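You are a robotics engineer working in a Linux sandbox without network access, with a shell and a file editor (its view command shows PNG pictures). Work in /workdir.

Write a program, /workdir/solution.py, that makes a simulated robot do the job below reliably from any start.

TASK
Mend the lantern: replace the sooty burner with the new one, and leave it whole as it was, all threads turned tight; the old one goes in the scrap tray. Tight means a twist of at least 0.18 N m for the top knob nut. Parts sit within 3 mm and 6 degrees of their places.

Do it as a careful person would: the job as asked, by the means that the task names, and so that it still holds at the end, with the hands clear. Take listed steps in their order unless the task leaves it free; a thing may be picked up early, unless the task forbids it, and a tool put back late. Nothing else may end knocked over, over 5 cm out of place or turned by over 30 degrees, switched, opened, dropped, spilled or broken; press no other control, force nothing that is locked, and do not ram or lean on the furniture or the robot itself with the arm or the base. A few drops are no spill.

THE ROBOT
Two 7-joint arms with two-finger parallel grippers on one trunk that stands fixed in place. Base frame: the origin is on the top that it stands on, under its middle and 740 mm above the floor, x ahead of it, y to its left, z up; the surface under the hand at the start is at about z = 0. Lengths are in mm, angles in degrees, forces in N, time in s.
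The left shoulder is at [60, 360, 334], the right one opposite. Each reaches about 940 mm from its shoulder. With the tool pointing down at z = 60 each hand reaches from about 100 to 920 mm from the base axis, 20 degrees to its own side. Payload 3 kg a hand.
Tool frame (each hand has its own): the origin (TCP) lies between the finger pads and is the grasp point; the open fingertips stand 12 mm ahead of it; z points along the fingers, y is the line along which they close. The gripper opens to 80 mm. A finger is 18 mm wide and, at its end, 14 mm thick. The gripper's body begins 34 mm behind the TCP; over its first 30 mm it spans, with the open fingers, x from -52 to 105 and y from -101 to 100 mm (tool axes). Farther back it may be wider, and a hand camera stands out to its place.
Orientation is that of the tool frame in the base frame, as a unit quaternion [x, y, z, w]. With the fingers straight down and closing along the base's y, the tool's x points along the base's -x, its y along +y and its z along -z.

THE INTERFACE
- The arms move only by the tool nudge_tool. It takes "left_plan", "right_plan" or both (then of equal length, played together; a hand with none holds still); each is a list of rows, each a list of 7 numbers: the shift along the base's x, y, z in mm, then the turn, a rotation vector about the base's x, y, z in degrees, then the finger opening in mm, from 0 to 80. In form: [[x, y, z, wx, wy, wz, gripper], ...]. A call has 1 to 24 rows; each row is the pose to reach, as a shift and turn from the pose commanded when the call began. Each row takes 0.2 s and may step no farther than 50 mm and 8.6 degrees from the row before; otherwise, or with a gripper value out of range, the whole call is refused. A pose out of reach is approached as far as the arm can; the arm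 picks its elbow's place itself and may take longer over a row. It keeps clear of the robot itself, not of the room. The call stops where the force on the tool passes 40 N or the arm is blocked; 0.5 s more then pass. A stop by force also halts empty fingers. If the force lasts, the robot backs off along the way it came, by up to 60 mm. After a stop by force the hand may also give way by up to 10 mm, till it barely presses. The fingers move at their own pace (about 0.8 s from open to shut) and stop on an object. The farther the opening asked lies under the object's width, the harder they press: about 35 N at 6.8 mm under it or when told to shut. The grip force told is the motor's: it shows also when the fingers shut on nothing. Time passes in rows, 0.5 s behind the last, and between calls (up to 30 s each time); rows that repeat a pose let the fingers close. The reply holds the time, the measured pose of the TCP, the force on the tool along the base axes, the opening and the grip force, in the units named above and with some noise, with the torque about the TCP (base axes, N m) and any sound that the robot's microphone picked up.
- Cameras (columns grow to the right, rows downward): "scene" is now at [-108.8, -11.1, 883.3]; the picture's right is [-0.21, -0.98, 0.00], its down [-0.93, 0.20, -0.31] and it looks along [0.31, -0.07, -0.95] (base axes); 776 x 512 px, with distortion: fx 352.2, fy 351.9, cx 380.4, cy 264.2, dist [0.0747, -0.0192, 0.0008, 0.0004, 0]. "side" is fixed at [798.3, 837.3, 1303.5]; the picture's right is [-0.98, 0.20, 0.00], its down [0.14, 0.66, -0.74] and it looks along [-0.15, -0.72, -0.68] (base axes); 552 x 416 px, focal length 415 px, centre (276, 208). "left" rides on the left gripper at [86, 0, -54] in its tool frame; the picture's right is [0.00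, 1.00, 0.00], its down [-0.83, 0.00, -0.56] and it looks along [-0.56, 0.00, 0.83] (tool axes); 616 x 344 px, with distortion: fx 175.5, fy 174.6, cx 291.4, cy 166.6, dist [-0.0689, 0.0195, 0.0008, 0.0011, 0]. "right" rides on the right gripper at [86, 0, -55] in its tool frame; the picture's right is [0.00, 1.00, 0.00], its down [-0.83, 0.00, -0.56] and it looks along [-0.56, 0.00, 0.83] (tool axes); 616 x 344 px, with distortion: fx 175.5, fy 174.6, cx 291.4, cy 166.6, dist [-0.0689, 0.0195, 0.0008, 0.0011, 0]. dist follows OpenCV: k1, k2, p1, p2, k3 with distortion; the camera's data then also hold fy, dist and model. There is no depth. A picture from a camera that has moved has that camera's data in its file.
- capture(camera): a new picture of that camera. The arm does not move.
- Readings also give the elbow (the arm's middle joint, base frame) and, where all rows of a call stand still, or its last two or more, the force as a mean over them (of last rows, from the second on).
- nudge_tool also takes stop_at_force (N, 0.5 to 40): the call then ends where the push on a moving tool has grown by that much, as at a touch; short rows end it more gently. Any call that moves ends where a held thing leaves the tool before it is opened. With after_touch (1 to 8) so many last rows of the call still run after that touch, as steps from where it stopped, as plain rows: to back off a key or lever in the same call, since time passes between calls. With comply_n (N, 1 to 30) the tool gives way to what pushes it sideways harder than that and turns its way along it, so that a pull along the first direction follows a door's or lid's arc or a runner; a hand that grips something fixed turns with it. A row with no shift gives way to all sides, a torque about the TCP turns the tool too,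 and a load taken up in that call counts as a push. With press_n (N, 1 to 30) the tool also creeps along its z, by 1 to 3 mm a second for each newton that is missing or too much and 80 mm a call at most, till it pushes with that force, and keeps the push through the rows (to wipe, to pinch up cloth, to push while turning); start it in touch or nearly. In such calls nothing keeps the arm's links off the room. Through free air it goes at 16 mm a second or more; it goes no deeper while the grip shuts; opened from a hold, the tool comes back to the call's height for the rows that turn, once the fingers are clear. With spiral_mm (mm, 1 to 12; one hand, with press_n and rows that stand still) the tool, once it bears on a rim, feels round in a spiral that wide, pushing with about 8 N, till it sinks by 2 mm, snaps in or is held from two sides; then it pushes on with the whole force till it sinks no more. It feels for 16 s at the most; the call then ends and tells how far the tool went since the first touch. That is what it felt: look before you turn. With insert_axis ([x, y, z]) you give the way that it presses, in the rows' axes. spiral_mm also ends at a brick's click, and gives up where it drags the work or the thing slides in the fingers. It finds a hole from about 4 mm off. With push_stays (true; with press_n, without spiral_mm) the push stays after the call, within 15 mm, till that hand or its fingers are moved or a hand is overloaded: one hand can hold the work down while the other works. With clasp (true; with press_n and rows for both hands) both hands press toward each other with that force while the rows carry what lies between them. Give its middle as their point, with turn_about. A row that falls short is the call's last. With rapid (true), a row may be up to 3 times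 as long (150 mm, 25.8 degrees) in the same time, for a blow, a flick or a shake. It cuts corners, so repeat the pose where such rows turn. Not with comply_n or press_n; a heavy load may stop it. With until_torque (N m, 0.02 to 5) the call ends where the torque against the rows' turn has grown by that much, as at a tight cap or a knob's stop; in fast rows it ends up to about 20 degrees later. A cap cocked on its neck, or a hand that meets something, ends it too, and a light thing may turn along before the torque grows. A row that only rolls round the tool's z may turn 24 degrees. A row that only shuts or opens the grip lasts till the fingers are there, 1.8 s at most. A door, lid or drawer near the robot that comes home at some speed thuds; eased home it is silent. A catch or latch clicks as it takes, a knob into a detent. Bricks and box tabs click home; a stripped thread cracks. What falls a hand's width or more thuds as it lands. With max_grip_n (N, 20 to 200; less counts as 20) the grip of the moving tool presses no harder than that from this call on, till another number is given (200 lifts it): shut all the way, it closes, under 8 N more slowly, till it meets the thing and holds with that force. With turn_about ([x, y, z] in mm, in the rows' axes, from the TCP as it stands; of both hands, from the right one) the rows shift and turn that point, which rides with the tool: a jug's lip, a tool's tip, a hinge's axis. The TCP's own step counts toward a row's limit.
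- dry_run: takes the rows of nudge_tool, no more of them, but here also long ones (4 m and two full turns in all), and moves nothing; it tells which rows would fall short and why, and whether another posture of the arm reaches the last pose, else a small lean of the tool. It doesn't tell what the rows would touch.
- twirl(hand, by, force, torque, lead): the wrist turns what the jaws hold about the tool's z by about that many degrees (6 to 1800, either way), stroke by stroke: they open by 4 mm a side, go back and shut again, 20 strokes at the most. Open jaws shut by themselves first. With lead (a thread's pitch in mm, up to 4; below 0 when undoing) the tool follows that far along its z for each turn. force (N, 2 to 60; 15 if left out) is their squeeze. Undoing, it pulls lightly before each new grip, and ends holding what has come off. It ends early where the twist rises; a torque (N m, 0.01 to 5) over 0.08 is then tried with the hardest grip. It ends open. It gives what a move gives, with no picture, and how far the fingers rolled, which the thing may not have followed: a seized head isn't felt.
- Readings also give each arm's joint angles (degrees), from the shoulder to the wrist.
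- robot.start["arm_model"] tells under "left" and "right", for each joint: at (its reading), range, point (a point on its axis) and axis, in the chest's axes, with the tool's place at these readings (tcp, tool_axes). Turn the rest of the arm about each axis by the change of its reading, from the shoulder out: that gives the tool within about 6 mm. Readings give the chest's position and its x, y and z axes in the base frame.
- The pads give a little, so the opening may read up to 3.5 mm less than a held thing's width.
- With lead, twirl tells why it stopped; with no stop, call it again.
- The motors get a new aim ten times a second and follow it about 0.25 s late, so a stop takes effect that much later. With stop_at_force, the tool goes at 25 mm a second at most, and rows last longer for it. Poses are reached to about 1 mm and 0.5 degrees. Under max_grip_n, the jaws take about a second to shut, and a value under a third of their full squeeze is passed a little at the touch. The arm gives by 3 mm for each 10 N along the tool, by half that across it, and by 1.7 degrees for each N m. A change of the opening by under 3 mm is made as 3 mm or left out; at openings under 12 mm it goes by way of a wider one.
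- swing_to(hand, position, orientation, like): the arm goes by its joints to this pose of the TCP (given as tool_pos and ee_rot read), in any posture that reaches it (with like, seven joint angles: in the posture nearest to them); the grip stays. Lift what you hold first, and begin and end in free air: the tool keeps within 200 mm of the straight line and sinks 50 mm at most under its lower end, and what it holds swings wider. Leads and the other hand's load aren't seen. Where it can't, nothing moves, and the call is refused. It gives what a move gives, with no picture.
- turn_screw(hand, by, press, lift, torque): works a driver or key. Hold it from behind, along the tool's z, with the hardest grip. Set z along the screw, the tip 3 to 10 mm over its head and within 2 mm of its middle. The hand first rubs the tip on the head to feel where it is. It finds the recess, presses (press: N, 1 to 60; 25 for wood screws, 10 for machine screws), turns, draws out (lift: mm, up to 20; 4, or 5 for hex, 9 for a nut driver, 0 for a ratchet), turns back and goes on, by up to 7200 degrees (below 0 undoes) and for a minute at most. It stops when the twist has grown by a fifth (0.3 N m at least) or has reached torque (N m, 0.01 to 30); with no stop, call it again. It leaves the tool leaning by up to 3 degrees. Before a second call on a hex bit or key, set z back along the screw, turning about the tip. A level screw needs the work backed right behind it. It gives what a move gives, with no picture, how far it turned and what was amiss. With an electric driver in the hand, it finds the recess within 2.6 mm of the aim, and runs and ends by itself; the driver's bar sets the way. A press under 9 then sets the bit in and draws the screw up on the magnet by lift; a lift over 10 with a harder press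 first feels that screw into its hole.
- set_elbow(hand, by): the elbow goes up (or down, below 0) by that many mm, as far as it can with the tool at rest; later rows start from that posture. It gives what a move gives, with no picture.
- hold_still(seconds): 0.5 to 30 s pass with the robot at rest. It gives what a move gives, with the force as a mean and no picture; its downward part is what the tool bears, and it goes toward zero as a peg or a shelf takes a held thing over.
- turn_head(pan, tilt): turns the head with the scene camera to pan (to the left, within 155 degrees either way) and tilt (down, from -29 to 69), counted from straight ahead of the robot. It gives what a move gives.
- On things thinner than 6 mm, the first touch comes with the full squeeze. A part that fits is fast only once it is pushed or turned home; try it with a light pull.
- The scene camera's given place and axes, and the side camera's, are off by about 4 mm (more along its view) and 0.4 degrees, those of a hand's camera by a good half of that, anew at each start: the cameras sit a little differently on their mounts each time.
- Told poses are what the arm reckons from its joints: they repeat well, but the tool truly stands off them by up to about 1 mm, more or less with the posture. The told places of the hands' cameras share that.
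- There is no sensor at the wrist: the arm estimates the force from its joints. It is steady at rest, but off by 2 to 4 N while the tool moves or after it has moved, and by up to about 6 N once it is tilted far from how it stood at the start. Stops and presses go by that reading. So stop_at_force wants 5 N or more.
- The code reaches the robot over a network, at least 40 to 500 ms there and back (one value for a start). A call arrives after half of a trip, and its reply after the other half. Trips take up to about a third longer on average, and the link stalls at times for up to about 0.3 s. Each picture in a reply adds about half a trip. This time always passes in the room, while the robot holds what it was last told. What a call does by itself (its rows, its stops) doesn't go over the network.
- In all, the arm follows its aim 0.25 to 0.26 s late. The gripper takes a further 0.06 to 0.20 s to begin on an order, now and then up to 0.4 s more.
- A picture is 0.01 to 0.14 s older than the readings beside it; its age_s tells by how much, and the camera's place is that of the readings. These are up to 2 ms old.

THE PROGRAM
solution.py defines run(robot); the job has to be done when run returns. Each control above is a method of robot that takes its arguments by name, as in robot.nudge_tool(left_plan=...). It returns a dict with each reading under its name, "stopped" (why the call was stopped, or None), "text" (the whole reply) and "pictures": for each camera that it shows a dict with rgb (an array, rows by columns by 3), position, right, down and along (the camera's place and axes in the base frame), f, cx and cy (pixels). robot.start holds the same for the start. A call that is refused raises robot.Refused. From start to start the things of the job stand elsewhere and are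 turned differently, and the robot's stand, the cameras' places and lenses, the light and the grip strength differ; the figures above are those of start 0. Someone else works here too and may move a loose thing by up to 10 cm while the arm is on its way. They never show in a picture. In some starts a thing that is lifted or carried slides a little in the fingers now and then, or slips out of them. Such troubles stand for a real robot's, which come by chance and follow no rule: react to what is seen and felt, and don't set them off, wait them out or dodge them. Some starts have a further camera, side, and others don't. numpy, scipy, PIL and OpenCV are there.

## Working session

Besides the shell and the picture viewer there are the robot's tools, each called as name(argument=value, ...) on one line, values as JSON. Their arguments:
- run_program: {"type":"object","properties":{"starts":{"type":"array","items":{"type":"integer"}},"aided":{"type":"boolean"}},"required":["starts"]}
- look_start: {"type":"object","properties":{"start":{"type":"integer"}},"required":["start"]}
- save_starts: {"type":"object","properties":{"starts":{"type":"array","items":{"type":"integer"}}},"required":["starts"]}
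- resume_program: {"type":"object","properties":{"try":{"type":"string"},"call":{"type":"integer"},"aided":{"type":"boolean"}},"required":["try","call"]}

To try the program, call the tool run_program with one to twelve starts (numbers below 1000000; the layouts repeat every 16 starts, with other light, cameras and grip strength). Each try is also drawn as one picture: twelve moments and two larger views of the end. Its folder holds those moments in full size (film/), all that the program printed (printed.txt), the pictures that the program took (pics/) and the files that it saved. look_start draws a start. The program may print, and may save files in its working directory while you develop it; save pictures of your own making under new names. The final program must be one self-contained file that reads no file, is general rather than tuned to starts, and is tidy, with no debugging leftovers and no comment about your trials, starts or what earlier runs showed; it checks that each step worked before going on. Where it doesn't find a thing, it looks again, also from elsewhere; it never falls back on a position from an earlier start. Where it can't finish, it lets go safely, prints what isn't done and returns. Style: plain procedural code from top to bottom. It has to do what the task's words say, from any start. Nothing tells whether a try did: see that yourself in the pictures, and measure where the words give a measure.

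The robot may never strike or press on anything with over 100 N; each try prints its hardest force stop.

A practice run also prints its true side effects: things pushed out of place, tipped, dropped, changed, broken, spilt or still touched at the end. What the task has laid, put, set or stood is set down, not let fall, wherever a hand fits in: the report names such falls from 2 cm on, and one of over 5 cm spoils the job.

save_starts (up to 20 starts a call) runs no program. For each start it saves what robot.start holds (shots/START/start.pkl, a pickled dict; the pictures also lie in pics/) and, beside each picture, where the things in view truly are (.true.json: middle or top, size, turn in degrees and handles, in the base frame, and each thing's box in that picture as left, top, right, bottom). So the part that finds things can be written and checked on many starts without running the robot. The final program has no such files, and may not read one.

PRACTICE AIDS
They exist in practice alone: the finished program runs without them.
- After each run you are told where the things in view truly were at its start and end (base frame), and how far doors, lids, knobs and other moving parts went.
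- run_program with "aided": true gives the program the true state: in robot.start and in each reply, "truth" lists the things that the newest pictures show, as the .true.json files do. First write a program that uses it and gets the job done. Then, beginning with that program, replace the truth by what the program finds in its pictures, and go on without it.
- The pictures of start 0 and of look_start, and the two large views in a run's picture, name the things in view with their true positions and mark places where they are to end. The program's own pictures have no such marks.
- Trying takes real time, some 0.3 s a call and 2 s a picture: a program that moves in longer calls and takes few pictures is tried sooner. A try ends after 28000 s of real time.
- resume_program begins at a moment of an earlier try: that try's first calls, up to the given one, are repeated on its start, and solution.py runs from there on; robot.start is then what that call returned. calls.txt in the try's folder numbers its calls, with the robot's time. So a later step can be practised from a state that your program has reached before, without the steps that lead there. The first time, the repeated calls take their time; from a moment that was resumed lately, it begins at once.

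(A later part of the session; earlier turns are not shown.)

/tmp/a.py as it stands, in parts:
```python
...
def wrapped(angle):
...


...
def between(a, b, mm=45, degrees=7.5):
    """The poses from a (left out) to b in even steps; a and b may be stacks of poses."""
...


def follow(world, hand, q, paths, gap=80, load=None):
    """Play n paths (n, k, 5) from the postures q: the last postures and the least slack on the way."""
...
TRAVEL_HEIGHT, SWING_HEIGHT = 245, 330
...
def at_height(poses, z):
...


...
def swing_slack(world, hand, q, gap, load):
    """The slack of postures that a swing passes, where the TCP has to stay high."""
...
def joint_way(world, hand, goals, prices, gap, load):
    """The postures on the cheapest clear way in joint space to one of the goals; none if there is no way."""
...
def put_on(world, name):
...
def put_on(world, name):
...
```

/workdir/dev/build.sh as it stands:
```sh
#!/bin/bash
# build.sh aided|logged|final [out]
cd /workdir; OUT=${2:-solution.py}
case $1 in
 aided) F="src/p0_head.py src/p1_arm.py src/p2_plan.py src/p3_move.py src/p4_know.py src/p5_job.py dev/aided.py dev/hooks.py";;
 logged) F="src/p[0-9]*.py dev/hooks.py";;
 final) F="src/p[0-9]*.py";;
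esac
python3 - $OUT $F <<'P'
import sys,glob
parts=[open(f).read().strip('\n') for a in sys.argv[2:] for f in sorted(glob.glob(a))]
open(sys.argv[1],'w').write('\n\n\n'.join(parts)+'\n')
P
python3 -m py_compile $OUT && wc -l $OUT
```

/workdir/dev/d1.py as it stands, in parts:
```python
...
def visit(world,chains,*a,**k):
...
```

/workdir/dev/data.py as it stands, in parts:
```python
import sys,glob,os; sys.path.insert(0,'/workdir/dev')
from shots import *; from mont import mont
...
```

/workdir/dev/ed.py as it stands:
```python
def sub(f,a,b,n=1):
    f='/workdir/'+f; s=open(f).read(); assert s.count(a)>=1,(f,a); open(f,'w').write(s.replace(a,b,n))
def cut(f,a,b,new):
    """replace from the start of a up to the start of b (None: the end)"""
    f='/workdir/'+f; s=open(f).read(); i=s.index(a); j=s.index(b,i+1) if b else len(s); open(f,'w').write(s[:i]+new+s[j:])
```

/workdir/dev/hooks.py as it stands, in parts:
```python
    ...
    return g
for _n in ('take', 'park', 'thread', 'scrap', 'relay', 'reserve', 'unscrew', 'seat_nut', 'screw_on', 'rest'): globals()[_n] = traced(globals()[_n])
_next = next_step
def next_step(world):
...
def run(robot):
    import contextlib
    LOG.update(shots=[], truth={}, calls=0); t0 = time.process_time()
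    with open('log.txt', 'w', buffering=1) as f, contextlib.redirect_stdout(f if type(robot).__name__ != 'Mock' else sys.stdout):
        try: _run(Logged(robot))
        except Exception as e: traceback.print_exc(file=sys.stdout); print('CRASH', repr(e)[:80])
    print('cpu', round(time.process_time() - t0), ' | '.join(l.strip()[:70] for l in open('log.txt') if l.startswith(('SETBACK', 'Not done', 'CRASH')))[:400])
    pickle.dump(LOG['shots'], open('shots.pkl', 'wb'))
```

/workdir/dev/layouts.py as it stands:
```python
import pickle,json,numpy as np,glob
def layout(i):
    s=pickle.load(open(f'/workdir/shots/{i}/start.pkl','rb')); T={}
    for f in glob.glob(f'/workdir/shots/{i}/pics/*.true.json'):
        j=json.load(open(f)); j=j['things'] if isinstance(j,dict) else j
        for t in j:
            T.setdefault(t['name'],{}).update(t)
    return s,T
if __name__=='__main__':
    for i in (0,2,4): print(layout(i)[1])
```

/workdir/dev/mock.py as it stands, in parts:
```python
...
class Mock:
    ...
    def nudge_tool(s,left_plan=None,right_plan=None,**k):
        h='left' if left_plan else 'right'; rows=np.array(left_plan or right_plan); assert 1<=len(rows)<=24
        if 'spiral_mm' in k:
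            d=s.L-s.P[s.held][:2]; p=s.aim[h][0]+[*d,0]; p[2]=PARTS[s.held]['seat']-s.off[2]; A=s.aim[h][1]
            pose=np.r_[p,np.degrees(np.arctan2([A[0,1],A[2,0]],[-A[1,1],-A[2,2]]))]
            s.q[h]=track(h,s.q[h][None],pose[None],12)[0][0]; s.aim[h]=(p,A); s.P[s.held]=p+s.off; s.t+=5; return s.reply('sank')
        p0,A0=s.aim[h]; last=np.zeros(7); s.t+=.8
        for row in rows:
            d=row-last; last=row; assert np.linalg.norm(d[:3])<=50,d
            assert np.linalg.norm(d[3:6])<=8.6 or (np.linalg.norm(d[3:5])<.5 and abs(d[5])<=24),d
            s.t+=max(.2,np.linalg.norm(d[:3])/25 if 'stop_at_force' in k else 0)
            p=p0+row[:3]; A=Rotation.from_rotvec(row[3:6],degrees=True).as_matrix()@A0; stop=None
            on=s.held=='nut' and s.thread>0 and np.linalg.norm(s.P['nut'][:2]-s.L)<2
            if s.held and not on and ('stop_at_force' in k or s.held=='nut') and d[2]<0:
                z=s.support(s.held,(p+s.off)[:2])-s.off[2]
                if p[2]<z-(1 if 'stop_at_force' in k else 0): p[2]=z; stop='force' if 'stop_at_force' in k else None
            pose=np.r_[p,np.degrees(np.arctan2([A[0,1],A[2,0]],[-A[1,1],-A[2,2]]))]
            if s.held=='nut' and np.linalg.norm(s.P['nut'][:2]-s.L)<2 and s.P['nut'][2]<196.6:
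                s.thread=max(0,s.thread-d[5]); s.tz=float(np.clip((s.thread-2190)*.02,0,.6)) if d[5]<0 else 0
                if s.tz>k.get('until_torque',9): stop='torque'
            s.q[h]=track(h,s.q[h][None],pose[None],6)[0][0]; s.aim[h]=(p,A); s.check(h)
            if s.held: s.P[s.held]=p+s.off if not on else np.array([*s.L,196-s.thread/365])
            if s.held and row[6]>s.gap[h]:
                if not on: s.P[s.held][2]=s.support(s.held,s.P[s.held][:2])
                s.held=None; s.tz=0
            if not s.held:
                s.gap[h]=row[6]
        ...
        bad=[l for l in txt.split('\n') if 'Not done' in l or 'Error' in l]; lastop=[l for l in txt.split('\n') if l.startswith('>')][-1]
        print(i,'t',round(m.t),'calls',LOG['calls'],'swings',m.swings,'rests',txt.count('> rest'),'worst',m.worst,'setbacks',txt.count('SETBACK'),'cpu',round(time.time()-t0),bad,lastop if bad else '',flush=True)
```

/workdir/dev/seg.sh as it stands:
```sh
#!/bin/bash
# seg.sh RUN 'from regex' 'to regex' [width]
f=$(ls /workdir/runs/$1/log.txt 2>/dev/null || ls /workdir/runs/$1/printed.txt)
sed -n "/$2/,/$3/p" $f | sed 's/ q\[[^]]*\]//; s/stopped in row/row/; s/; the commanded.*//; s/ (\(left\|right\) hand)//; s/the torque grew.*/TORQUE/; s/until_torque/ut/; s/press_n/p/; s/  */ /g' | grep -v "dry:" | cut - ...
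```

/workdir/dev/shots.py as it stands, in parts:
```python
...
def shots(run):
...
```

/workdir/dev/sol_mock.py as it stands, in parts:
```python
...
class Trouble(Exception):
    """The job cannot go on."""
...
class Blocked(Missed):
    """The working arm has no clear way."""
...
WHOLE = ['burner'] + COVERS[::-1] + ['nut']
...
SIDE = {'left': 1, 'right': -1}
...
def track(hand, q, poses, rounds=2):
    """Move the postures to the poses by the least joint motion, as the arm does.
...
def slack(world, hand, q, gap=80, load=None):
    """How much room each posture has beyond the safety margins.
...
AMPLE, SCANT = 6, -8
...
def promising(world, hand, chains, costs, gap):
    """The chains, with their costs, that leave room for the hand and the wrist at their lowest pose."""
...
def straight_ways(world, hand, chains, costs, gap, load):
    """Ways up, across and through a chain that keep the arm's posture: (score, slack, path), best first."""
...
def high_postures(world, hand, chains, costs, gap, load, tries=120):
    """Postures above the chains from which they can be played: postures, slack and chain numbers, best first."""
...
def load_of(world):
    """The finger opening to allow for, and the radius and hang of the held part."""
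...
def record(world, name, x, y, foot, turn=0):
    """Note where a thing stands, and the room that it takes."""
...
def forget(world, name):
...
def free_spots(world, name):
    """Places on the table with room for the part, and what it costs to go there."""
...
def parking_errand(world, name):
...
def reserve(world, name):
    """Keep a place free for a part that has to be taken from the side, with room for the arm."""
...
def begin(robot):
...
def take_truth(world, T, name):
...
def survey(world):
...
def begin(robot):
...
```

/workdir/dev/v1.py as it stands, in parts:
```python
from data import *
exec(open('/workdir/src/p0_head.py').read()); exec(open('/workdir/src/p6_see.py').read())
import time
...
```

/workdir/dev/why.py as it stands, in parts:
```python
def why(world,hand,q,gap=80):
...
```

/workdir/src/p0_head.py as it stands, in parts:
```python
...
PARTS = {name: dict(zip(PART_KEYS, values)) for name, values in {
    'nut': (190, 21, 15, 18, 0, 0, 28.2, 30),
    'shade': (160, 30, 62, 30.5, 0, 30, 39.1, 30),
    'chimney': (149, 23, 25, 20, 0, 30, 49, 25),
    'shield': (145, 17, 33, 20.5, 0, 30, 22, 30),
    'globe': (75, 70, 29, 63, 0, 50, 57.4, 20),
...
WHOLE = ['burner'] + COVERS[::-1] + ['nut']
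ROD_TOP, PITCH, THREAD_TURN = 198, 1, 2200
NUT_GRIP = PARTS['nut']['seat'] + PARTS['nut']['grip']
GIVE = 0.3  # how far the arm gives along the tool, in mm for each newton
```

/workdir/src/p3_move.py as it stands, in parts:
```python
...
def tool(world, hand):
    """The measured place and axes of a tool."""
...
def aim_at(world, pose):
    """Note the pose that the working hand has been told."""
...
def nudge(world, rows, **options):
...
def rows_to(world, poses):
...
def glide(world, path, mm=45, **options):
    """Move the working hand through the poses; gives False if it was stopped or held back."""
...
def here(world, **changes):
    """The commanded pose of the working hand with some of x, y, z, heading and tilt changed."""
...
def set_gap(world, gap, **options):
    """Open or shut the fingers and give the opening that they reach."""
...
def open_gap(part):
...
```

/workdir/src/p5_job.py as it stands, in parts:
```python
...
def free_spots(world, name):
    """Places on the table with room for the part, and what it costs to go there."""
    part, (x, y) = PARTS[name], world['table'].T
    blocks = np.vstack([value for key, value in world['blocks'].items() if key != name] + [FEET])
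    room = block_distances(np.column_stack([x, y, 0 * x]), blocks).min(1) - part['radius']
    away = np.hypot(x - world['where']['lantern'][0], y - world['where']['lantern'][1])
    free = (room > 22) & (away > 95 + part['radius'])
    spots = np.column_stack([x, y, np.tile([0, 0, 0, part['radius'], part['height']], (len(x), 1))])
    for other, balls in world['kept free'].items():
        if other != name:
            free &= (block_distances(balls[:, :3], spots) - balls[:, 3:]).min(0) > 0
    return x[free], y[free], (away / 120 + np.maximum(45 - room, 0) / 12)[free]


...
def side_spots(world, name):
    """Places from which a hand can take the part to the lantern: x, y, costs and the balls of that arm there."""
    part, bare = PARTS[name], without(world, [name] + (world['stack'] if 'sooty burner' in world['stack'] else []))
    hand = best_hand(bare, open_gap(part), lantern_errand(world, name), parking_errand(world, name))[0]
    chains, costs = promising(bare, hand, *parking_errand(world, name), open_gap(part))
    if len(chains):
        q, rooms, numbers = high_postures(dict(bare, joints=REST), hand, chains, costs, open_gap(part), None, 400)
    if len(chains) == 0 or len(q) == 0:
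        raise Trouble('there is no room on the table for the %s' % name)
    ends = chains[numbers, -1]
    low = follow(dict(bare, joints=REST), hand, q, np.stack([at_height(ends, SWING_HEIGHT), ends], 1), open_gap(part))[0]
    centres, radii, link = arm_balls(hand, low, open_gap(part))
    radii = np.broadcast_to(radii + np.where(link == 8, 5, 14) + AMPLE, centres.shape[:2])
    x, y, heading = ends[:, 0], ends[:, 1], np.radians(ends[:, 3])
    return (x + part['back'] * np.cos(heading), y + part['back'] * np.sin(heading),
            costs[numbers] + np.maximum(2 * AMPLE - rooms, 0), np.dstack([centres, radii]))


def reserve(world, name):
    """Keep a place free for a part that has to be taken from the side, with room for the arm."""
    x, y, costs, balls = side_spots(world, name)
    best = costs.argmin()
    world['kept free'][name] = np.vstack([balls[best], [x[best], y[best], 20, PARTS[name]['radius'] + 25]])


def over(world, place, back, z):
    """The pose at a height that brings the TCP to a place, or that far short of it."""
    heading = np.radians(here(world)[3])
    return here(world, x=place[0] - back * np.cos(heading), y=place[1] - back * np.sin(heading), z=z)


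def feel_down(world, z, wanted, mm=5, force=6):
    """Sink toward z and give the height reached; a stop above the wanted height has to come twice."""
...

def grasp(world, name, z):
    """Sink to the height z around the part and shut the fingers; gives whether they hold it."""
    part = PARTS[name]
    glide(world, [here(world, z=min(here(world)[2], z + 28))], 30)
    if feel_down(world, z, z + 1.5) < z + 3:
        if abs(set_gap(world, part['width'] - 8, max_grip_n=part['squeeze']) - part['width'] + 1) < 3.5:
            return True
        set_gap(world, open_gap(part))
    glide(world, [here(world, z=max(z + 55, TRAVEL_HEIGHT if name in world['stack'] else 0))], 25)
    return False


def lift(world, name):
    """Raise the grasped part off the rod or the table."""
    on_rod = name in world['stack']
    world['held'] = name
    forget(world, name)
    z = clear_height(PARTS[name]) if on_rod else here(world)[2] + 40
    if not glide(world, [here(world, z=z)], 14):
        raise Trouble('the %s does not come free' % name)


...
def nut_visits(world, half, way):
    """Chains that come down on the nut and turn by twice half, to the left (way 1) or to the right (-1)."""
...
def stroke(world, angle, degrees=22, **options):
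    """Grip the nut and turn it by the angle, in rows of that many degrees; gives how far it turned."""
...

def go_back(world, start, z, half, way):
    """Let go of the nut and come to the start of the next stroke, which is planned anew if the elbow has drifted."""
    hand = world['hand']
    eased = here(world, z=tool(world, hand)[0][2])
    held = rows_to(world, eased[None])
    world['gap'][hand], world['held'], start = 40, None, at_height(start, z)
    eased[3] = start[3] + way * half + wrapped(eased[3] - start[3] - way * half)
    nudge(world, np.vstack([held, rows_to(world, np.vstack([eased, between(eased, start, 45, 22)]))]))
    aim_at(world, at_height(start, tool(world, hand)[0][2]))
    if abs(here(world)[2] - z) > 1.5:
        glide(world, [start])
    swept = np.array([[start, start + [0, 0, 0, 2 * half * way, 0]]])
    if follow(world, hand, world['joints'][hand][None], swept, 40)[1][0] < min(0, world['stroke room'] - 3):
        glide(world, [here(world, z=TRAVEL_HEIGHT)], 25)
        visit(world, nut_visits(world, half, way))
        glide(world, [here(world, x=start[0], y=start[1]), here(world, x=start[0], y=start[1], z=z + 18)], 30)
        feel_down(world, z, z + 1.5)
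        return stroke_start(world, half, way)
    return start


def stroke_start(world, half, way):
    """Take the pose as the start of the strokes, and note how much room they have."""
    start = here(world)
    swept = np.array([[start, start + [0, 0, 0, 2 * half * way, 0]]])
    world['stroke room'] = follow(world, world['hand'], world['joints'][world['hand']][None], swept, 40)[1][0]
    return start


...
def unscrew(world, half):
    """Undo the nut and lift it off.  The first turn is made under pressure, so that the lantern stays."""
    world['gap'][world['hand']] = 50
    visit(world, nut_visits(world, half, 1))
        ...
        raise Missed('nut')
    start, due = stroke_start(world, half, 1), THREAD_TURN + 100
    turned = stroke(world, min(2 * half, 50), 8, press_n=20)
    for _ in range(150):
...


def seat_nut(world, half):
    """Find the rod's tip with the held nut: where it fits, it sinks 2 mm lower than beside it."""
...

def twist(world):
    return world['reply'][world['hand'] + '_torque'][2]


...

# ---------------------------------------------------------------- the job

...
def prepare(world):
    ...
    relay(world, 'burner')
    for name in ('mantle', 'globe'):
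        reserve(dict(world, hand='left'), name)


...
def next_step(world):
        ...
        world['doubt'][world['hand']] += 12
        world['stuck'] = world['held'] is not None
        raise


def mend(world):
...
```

View /workdir/start0/pics/000_scene.png

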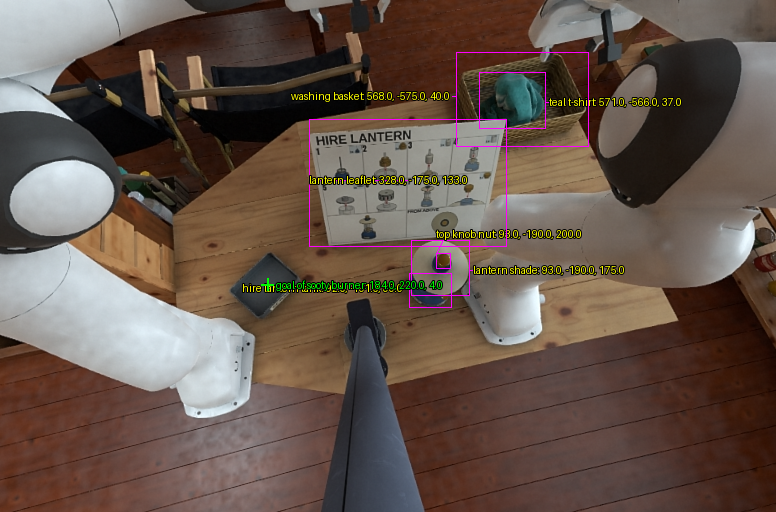

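```bash
cd /workdir; cp -r src src_v2; cat > /tmp/e.py <<'E'
import sys; sys.path.insert(0,'/workdir/dev')
from ed import *
f='src/p5_job.py'
sub('src/p0_head.py',"'shade': (160, 30, 62, 30.5,","'shade': (160, 30, 62, 32.5,")
sub('src/p0_head.py',"'nut': (190, 21, 15, 18, 0, 0, 28.2, 30)","'nut': (190, 21, 15, 18, 0, 0, 28.2, 60)")
sub('src/p0_head.py',"THREAD_TURN = 198, 1, 2200","THREAD_TURN = 198, 1, 2160")
cut(f,"def grasp(","def lift(",'''def grasp(world, name, z):
    """Sink to the height z around the part and shut the fingers; gives whether they hold it."""
    part = PARTS[name]
    glide(world, [here(world, z=min(here(world)[2], z + 28))], 30)
    if feel_down(world, z, z + 1.5) < z + 3:
        for _ in range(2):
            excess = set_gap(world, part['width'] - 8, max_grip_n=part['squeeze']) - part['width']
            if -4.5 < excess < 2.5:
                return True
            set_gap(world, open_gap(part))
            if excess < 0:
                break
            glide(world, [here(world, z=here(world)[2] + 2)])
    glide(world, [here(world, z=max(z + 55, TRAVEL_HEIGHT if name in world['stack'] else 0))], 25)
    return False


''')
cut(f,"def go_back(","def stroke_start(",'''def go_back(world, start, z, half, way):
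    """Let go of the nut and come to the start of the next stroke, which is planned anew if the elbow has drifted."""
    hand = world['hand']
    eased = here(world, z=tool(world, hand)[0][2])
    held = rows_to(world, eased[None])
    world['gap'][hand], world['held'], start = 40, None, at_height(start, z)
    centred = start + [0, 0, 0, way * half + wrapped(eased[3] - start[3] - way * half), 0]
    nudge(world, np.vstack([held, rows_to(world, np.vstack([eased, centred, between(centred, start, 45, 22)]))]))
    aim_at(world, at_height(start, tool(world, hand)[0][2]))
    if abs(here(world)[2] - z) > 1.5:
        glide(world, [start])
    swept = np.array([[start, start + [0, 0, 0, 2 * half * way, 0]]])
    if follow(world, hand, world['joints'][hand][None], swept, 40)[1][0] < min(0, world['stroke room'] - 3):
        glide(world, [here(world, z=TRAVEL_HEIGHT)], 25)
        visit(world, nut_visits(world, half, way))
        glide(world, [here(world, x=start[0], y=start[1]), here(world, x=start[0], y=start[1], z=z + 18)], 30)
        feel_down(world, z, z + 1.5)
        return stroke_start(world, half, way)
    return start


''')
sub(f,"""    start = here(world)
    swept = np.array([[start, start + [0, 0, 0, 2 * half * way, 0]]])
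    world['stroke room']""","""    start = here(world, tilt=0)
    glide(world, [start])
    swept = np.array([[start, start + [0, 0, 0, 2 * half * way, 0]]])
    world['stroke room']""")
sub(f,"start, due = stroke_start(world, half, 1), THREAD_TURN + 100","start, due = stroke_start(world, half, 1), THREAD_TURN + 140")
sub(f,"turned = stroke(world, min(2 * half, 50), 8, press_n=20)","turned = stroke(world, min(2 * half, 50), 8, press_n=11)")
cut(f,"def twist(","# ---------------------------------------------------------------- the job",'''def nut_twist(world, press):
    """The twist that the nut bears: the torque in a few small steps with shut fingers, less that with open ones."""
    torques = []
    for step in range(8):
        if step < 4:
            glide(world, [here(world, heading=here(world)[3] - 3)])
        else:
            stroke(world, -3, 3, press_n=press)
        torques.append(world['reply'][world['hand'] + '_torque'][2])
    return np.mean(torques[4:]) - np.mean(torques[:4])


def tighten(world, start, half, turned):
    """Turn the nut on in short strokes, pressing on it so that the lantern stays; gives the twist reached."""
    twists = []
    for _ in range(30):
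        if not twists:
            turned += stroke(world, -min(2 * half, 45), 5, press_n=11, until_torque=0.3)
            due = world['reply']['stopped'] or turned > THREAD_TURN + 10
            start = go_back(world, start, NUT_GRIP, half, -1)
            if not due:
                continue
        twists.append(nut_twist(world, 11 + 2 * len(twists)))
        start = go_back(world, start, NUT_GRIP, half, -1)
        if twists[-1] > AMPLE_TWIST or len(twists) == 4:
            return np.mean(twists[-2:])
        if twists[-1] < AMPLE_TWIST / 2:
            twists = []
    return 0


def screw_on(world, half):
    """Set the nut on the rod, run it down and tighten it."""
    seat_nut(world, half)
    start, turned, nearly = stroke_start(world, half, -1), 0, THREAD_TURN - 90
    for _ in range(80):
        angle = min(2 * half, nearly - turned)
        if angle < 10:
            break
        turned += stroke(world, -angle, press_n=8) if turned < 400 else stroke(world, -angle)
        start = go_back(world, start, NUT_GRIP + max(0, 6 - PITCH * turned / 360), half, -1)
    put_on(world, 'nut')
    world['twist'] = tighten(world, start, half, turned)
    glide(world, [here(world, z=TRAVEL_HEIGHT)], 25)


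''')
sub('src/p0_head.py',"GIVE = 0.3","TIGHT, AMPLE_TWIST = 0.18, 0.32\nGIVE = 0.3")
sub('dev/hooks.py',"'seat_nut', 'screw_on', 'rest')","'seat_nut', 'screw_on', 'rest', 'tighten')")
sub('dev/hooks.py',"_next = next_step","_twist = nut_twist\ndef nut_twist(world, press):\n    v = _twist(world, press); print('TWIST %.2f' % v); return v\n_next = next_step")
sub('dev/hooks.py',"'Not done', 'CRASH')","'Not done', 'CRASH', 'TWIST')")
E
python3 /tmp/e.py; dev/seg.sh 024_start4 '> take shade' 'SETBACK' | head -40; cat dev/d1.py dev/why.py
```

```text
> take shade
 #103 t215 nudge l n10 [ 82.6 -133.9 245.3] h150 t30 g63.0 F[ 2 -1 4] Tz0.03 
 #105 t216 nudge l n1 [ 83.3 -131.8 245.4] h150 t30 g63.0 F[ 2 -1 3] Tz0.04 
 #106 t217 nudge l n1 [ 83.6 -132.2 218.2] h150 t30 g63.0 F[ 2 -1 3] Tz0.06 
 #107 t219 nudge l n6 [ 83.2 -132.2 190.1] h150 t30 g63.0 F[ 0 -3 3] Tz0.01 
 #108 t222 nudge l n1 [ 83.2 -132.4 191.1] h150 t30 g39.5 F[ 1 -1 6] Tz0.00 
 #109 t223 nudge l n4 [ 83.3 -131.5 245.5] h150 t30 g39.5 F[1 0 3] Tz-0.25 
> park shade
SETBACK Blocked('the left arm found no clear way')
exec(open('mock.py').read().split("if __name__")[0])
m=Mock(int(sys.argv[1]),int(sys.argv[2])); _v=visit; last={}
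def visit(world,chains,*a,**k):
    last['c']=chains; return _v(world,chains,*a,**k)
buf=io.StringIO()
with contextlib.redirect_stdout(buf): run(m)
print('\n'.join(l[:150] for l in buf.getvalue().split('\n')[-12:]))
w=LOG['world']; c=last['c']; h=w['hand']; print({k:v.round() for k,v in w['where'].items()},h,w['held'],len(c)); gap,load=load_of(w)
if len(c):
  P=c[::max(1,len(c)//90),-1]; Q=postures(h,P); s=np.minimum(slack(w,h,Q,gap,load),track(h,Q,np.repeat(P,11,0),1)[1])
  for k in np.argsort(-s)[:4]: print(h,int(s[k]),P[k//11],Q[k].round(),why(w,h,Q[k],gap))
  r=high_postures(w,h,c,np.zeros(len(c)),gap,load); print(r[1].round(),r[0][:3].round())
def why(world,hand,q,gap=80):
    q=q[None]; centres,radii,link=arm_balls(hand,q,gap); c=centres[0]; tcp=link_frames(hand,q)[1][0,8]; out=[]
    o,orad,ol=arm_balls(OTHER[hand],world['joints'][OTHER[hand]][None]); o=o[0]; outer=link>=3
    D=distances(c[outer],o)-orad-24-radii[outer,None]; i,j=np.unravel_index(D.argmin(),D.shape); out.append((D.min(),f'other{link[outer][i]}-{ol[j]}'))
    D=distances(c[outer],MAST[:,:3])-MAST[:,3]-18-radii[outer,None]; i,j=np.unravel_index(D.argmin(),D.shape); out.append((D.min(),f'mast{link[outer][i]}z{MAST[j,2]:.0f}r{MAST[j,3]:.0f}'))
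    D=distances(c[link>=6],c[link<=2])-radii[link<=2]-radii[link>=6,None]-24; i,j=np.unravel_index(D.argmin(),D.shape); out.append((D.min(),f'self{link[link>=6][i]}-{link[link<=2][j]}'))
    m=np.minimum(q[0]-LOWEST,HIGHEST-q[0])-5; out.append((m.min(),f'q{m.argmin()+1}'))
    B=np.vstack(list(world['blocks'].values())); N=[k for k,v in world['blocks'].items() for _ in v]; hd=np.hypot(*(tcp[:2]-B[:,:2]).T)<12
    D=block_distances(c[outer],B)-(radii+np.where(link==8,5,14))[outer,None]; D=np.where(hd&(link==8)[outer,None],99,D); i,j=np.unravel_index(D.argmin(),D.shape); out.append((D.min(),f'{N[j]}{link[outer][i]}'))
    arm=outer&(link<8); out.append(((c[arm,2]-radii[arm]-14).min(),'table'))
    out.append(((c[outer,0]-radii[outer]+330).min(),'back'))
    return ' '.join('%s:%.0f'%(n,v) for v,n in sorted(out)[:3])
```

```bash
cd /workdir; dev/build.sh aided dev/sol_mock.py; cd dev; cat > d4.py <<'E'
exec(open('mock.py').read().split("if __name__")[0])
from shots import shots
S=shots('024_start4'); s=[s for s in S if s['label']=='look shade'][0]; print(s['where'])
m=Mock(4,0); w=begin(m); survey(w); w['joints']={h:np.array(s['reply'][h+'_joint angles']) for h in SIDE}
forget(w,'nut'); record(w,'nut',179,20,0); record(w,'burner',361,303,0); record(w,'lantern',83.3,-131.8,0)
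take_truth(w,m.T,'stand')
for n in ('mantle','globe'): reserve(dict(w,hand='left'),n)
forget(w,'shade'); w['held']='shade'; w['hand']='left'; w['pose']['left']=np.array([83.3,-131.8,245,150,30.]); w['joints']['left']=track('left',w['joints']['left'][None],w['pose']['left'][None],8)[0][0]
gap,load=load_of(w); q=w['joints']['left']
print(q,why(w,'left',q,gap),slack(w,'left',q[None],gap,load),slack(w,'left',q[None],gap))
x,y,c=free_spots(w,'shade'); print(len(x),np.c_[x,y][:20].T)
ch,co=promising(w,'left',*parking_errand(w,'shade'),gap); print(len(ch))
print([ (round(a,1),round(b,1)) for a,b,p in straight_ways(w,'left',ch,co,gap,load)[:3]])
print(high_postures(w,'left',ch,co,gap,load)[1][:5])
print(w['kept free'].keys(), {k:v[-1] for k,v in w['kept free'].items()})
E
python3 d4.py; sed -n '1,200p' ../runs/024_start4/printed.txt | grep -n "^>" | head -20
```

```text
1294 dev/sol_mock.py
{'lantern': array([  83., -134.,    0.]), 'sooty burner': array([  83., -134.,   75.]), 'mantle': array([  83., -134.,   99.]), 'globe': array([  83., -134.,   75.]), 'shield': array([  83., -134.,  145.]), 'chimney': array([  83., -134.,  149.]), 'shade': array([  83., -134.,  160.]), 'nut': array([179.,  20.,   0.]), 'tray': array([230., 352.,   4.]), 'leaflet': array([345., -25.,   0.]), 'burner': array([361., 303.,   0.]), 'stand': array([ 238., -350.,    0.])}
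> reserve mantle
> reserve globe
[  4.3  80.9  96.9 118.2 -48.8  89.9  93.7] q2:13 leaflet4:19 other8-1:33 [13.1] [13.1]
28 [[ 240  240  240  240  260  260  260  260  280  280  280  280  300  300  300  300  320  320  320  320]
 [-400 -380 -360 -340 -400 -380 -360 -340 -400 -380 -360 -340 -400 -380 -360 -340 -400 -380 -360 -340]]
208
[]
[7.1 6.8 5.6 5.1 5. ]
dict_keys(['mantle', 'globe']) {'mantle': array([440., 260.,  20.,  39.]), 'globe': array([140., 160.,  20.,  54.])}
1:> rest right
4:> rest left
11:> relay burner
25:> rest right
43:> reserve mantle
44:> reserve globe
45:> unscrew 87
87:> park nut
96:> take shade
103:> park shade
105:> park shade
107:> park shade
109:> park shade
111:> park shade
113:> park shade
115:> park shade
117:> park shade
119:> park shade
121:> park shade
123:> park shade
```

```bash
cd /workdir/dev; cat >> d4.py <<'E'
high,rooms,numbers=high_postures(w,'left',ch,co,gap,load); print(high[:3].round(), ch[numbers[:3],0])
print(joint_way(w,'left',high,co[numbers]-np.minimum(rooms,18),gap,load))
print(swing_slack(w,'left',high,gap,load).round())
w['pose']['left'][2]=330; w['joints']['left']=track('left',w['joints']['left'][None],w['pose']['left'][None],8)[0][0]; q=w['joints']['left']; print(q,why(w,'left',q,gap),slack(w,'left',q[None],gap,load))
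print(joint_way(w,'left',high,co[numbers]-np.minimum(rooms,18),gap,load))
print(w['joints'])
E
python3 d4.py | tail -12; sed -n '96,108p' ../runs/024_start4/printed.txt | cut -c1-200
```

```text
[[  90.   51.  -46.   57.   64.   88.   81.]
 [  91.   52.  -47.   58.   65.   80.   93.]
 [  90.   34.  -24.   83.   -0.   38. -152.]] [[ 280.  -380.    87.5 -150.    30. ]
 [ 300.  -400.    87.5 -135.    30. ]
 [ 340.  -380.    87.5  -45.    30. ]]
[[  2.   36.5  96.8  50.3 -50.6  74.9  89.9]
 [ 90.3  50.6 -45.9  57.3  63.7  88.1  80.7]]
[15. 21. 33. 15. 18. 30. 15. 23. 10. 13. 16. 23. 16. 10. 16. 16. -4. 40. 40. 24. 40. 38. -5. -4. 16. 16. -4. -5. 19.]
[  5.7  76.9 104.8 112.9 -41.9  96.2  95.5] q2:17 leaflet4:43 other8-2:43 [17.1]
[[ -2.6   8.7  82.7  84.3 -40.8 114.8  81.2]
 [ 90.3  50.6 -45.9  57.3  63.7  88.1  80.7]]
{'left': array([  5.7,  76.9, 104.8, 112.9, -41.9,  96.2,  95.5]), 'right': array([-109.8,   13.8,  108.1,   48.2,   -5. ,   41.9,  -18.2])}
> take shade
  #103 t215 nudge l n10 [  82.6 -133.9  245.3] h150 t30 g63.0 F[ 2 -1  4] Tz0.03 q[  5  81  97 118 -49  90  94]  
  #105 t216 nudge l n1 [  83.3 -131.8  245.4] h150 t30 g63.0 F[ 2 -1  3] Tz0.04 q[  4  81  97 118 -49  90  94]  
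  #106 t217 nudge l n1 [  83.6 -132.2  218.2] h150 t30 g63.0 F[ 2 -1  3] Tz0.06 q[  4  78  93 119 -48  86  92]  
  #107 t219 nudge l n6 [  83.2 -132.2  190.1] h150 t30 g63.0 F[ 0 -3  3] Tz0.01 q[  4  79  90 120 -50  83  91]  
  #108 t222 nudge l n1 [  83.2 -132.4  191.1] h150 t30 g39.5 F[ 1 -1  6] Tz0.00 q[  4  79  90 120 -50  83  90]  
  #109 t223 nudge l n4 [  83.3 -131.5  245.5] h150 t30 g39.5 F[1 0 3] Tz-0.25 q[  4  77  96 118 -46  87  92]  
> park shade
SETBACK Blocked('the left arm found no clear way')
> park shade
SETBACK Blocked('the left arm found no clear way')
> park shade
SETBACK Blocked('the left arm found no clear way')
```

```bash
cd /workdir; cat > /tmp/e.py <<'E'
import sys; sys.path.insert(0,'/workdir/dev')
from ed import *
f='src/p5_job.py'
cut(f,"def reserve(","def over(",'''def reserve(world):
    """Keep places free for the parts that need most room, with room for the arm that handles them."""
    plans = []
    for attempt in range(5):
        plan, worst = dict(world, hand='left', **{'kept free': dict(world['kept free'])}), 0
        for name in ('mantle', 'globe', 'shade'):
            x, y, costs, balls = side_spots(plan, name)
            if len(x):
                best = np.argmin(costs + world['dice'].uniform(0, 3 * attempt, len(x)))
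                plan['kept free'][name] = np.vstack([balls[best], [x[best], y[best], 20, PARTS[name]['radius'] + 25]])
            worst = max(worst, costs[best] if len(x) else 99)
        plans.append((worst, plan['kept free']))
        if worst < 2 * AMPLE:
            break
    world['kept free'] = min(plans, key=lambda plan: plan[0])[1]


''')
sub(f,"""        raise Trouble('there is no room on the table for the %s' % name)
""","""        return [], [], [], []
""")
sub(f,"""        x, y, costs, balls = side_spots(world, name)
        steps = pick""","""        x, y, costs, balls = side_spots(world, name)
        if len(x) == 0:
            raise Blocked('there is no room on the table for the %s' % name)
        steps = pick""")
sub(f,"""    for name in ('mantle', 'globe'):
        reserve(dict(world, hand='left'), name)
""","""    reserve(world)
""")
sub(f,"""        world['stuck'] = world['held'] is not None
""","""        world['stuck'] = world['held'] is not None
        if world['doubt'][world['hand']] > 30:
            world['kept free'] = {}
""")
sub(f,"""    for other, balls in world['kept free'].items():
        if other != name:
""","""    for other, balls in world['kept free'].items():
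        if WHOLE.index(other) < WHOLE.index(name) or (other == 'burner' != name):
""")
sub('dev/mock.py',"s.tz=float(np.clip((s.thread-2190)*.02,0,.6))","s.tz=float(np.clip((s.thread-2155)*.01,0,.6))")
sub('dev/mock.py',"""assert np.linalg.norm(d[3:6])<=8.6 or (np.linalg.norm(d[3:5])<.5 and abs(d[5])<=24),d""","""assert np.linalg.norm(d[3:6])<=8.6 or (np.linalg.norm(d[3:5])<.5 and abs(d[5])<=24 and np.linalg.norm(d[:3])<.5),d""")
sub('dev/mock.py',"'cpu',round","'twist',txt.count('TWIST'),round(m.thread),'cpu',round")
E
python3 /tmp/e.py; sed -i "s/if WHOLE.index(other) < WHOLE.index(name) or (other == 'burner' != name):/if name not in WHOLE or WHOLE.index(other) < WHOLE.index(name):/" src/p5_job.py; dev/build.sh aided dev/sol_mock.py; cd dev; (OMP_NUM_THREADS=1 python3 mock.py 0 0 1 2 3 4 5 6 7 > /tmp/m0.txt 2>&1 &  OMP_NUM_THREADS=1 python3 mock.py 0 8 9 10 11 12 13 14 15 > /tmp/m1.txt 2>&1; wait); cat /tmp/m0.txt /tmp/m1.txt
```

```text
1307 dev/sol_mock.py
0 t 843 calls 506 swings 45 rests 5 worst (1, 'q4:1', 406) setbacks 0 twist 1 2202 cpu 40 [] 
1 t 690 calls 396 swings 39 rests 7 worst (-2, 'q4:-2', 195) setbacks 0 twist 1 2202 cpu 28 [] 
2 t 725 calls 434 swings 30 rests 3 worst (1, 'self8-2:1', 22) setbacks 0 twist 1 2202 cpu 27 [] 
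3 t 663 calls 388 swings 33 rests 3 worst (-2, 'self8-2:-2', 21) setbacks 0 twist 1 2202 cpu 32 [] 
4 t 801 calls 442 swings 58 rests 7 worst (-16, 'mast5z359r22:-16', 304) setbacks 0 twist 1 2202 cpu 37 [] 
5 t 791 calls 429 swings 66 rests 9 worst (3, 'mast5z514r22:3', 136) setbacks 0 twist 1 2202 cpu 33 [] 
6 t 901 calls 579 swings 23 rests 3 worst (2, 'q4:2', 357) setbacks 0 twist 2 2202 cpu 31 [] 
7 t 658 calls 383 swings 27 rests 6 worst (-1, 'leaflet6:-1', 187) setbacks 0 twist 1 2202 cpu 27 [] 
8 t 677 calls 399 swings 26 rests 3 worst (0, 'q4:0', 191) setbacks 0 twist 1 2197 cpu 29 [] 
9 t 644 calls 382 swings 25 rests 3 worst (7, 'room4:7', 183) setbacks 0 twist 1 2202 cpu 27 [] 
10 t 816 calls 494 swings 38 rests 5 worst (-3, 'q4:-3', 234) setbacks 0 twist 1 2202 cpu 27 [] 
11 t 609 calls 365 swings 14 rests 2 worst (1, 'q2:1', 70) setbacks 0 twist 1 2202 cpu 26 [] 
12 t 715 calls 405 swings 46 rests 9 worst (-8, 'room4:-8', 350) setbacks 0 twist 1 2202 cpu 30 [] 
13 t 676 calls 387 swings 33 rests 6 worst (4, 'room4:4', 193) setbacks 0 twist 1 2202 cpu 28 [] 
14 t 729 calls 411 swings 46 rests 5 worst (-1, 'other6-3:-1', 275) setbacks 0 twist 1 2202 cpu 33 [] 
15 t 704 calls 403 swings 40 rests 3 worst (0, 'room3:0', 35) setbacks 0 twist 1 2202 cpu 34 [] 
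```

```bash
cd /workdir; dev/build.sh aided
```

```text
1307 solution.py
```

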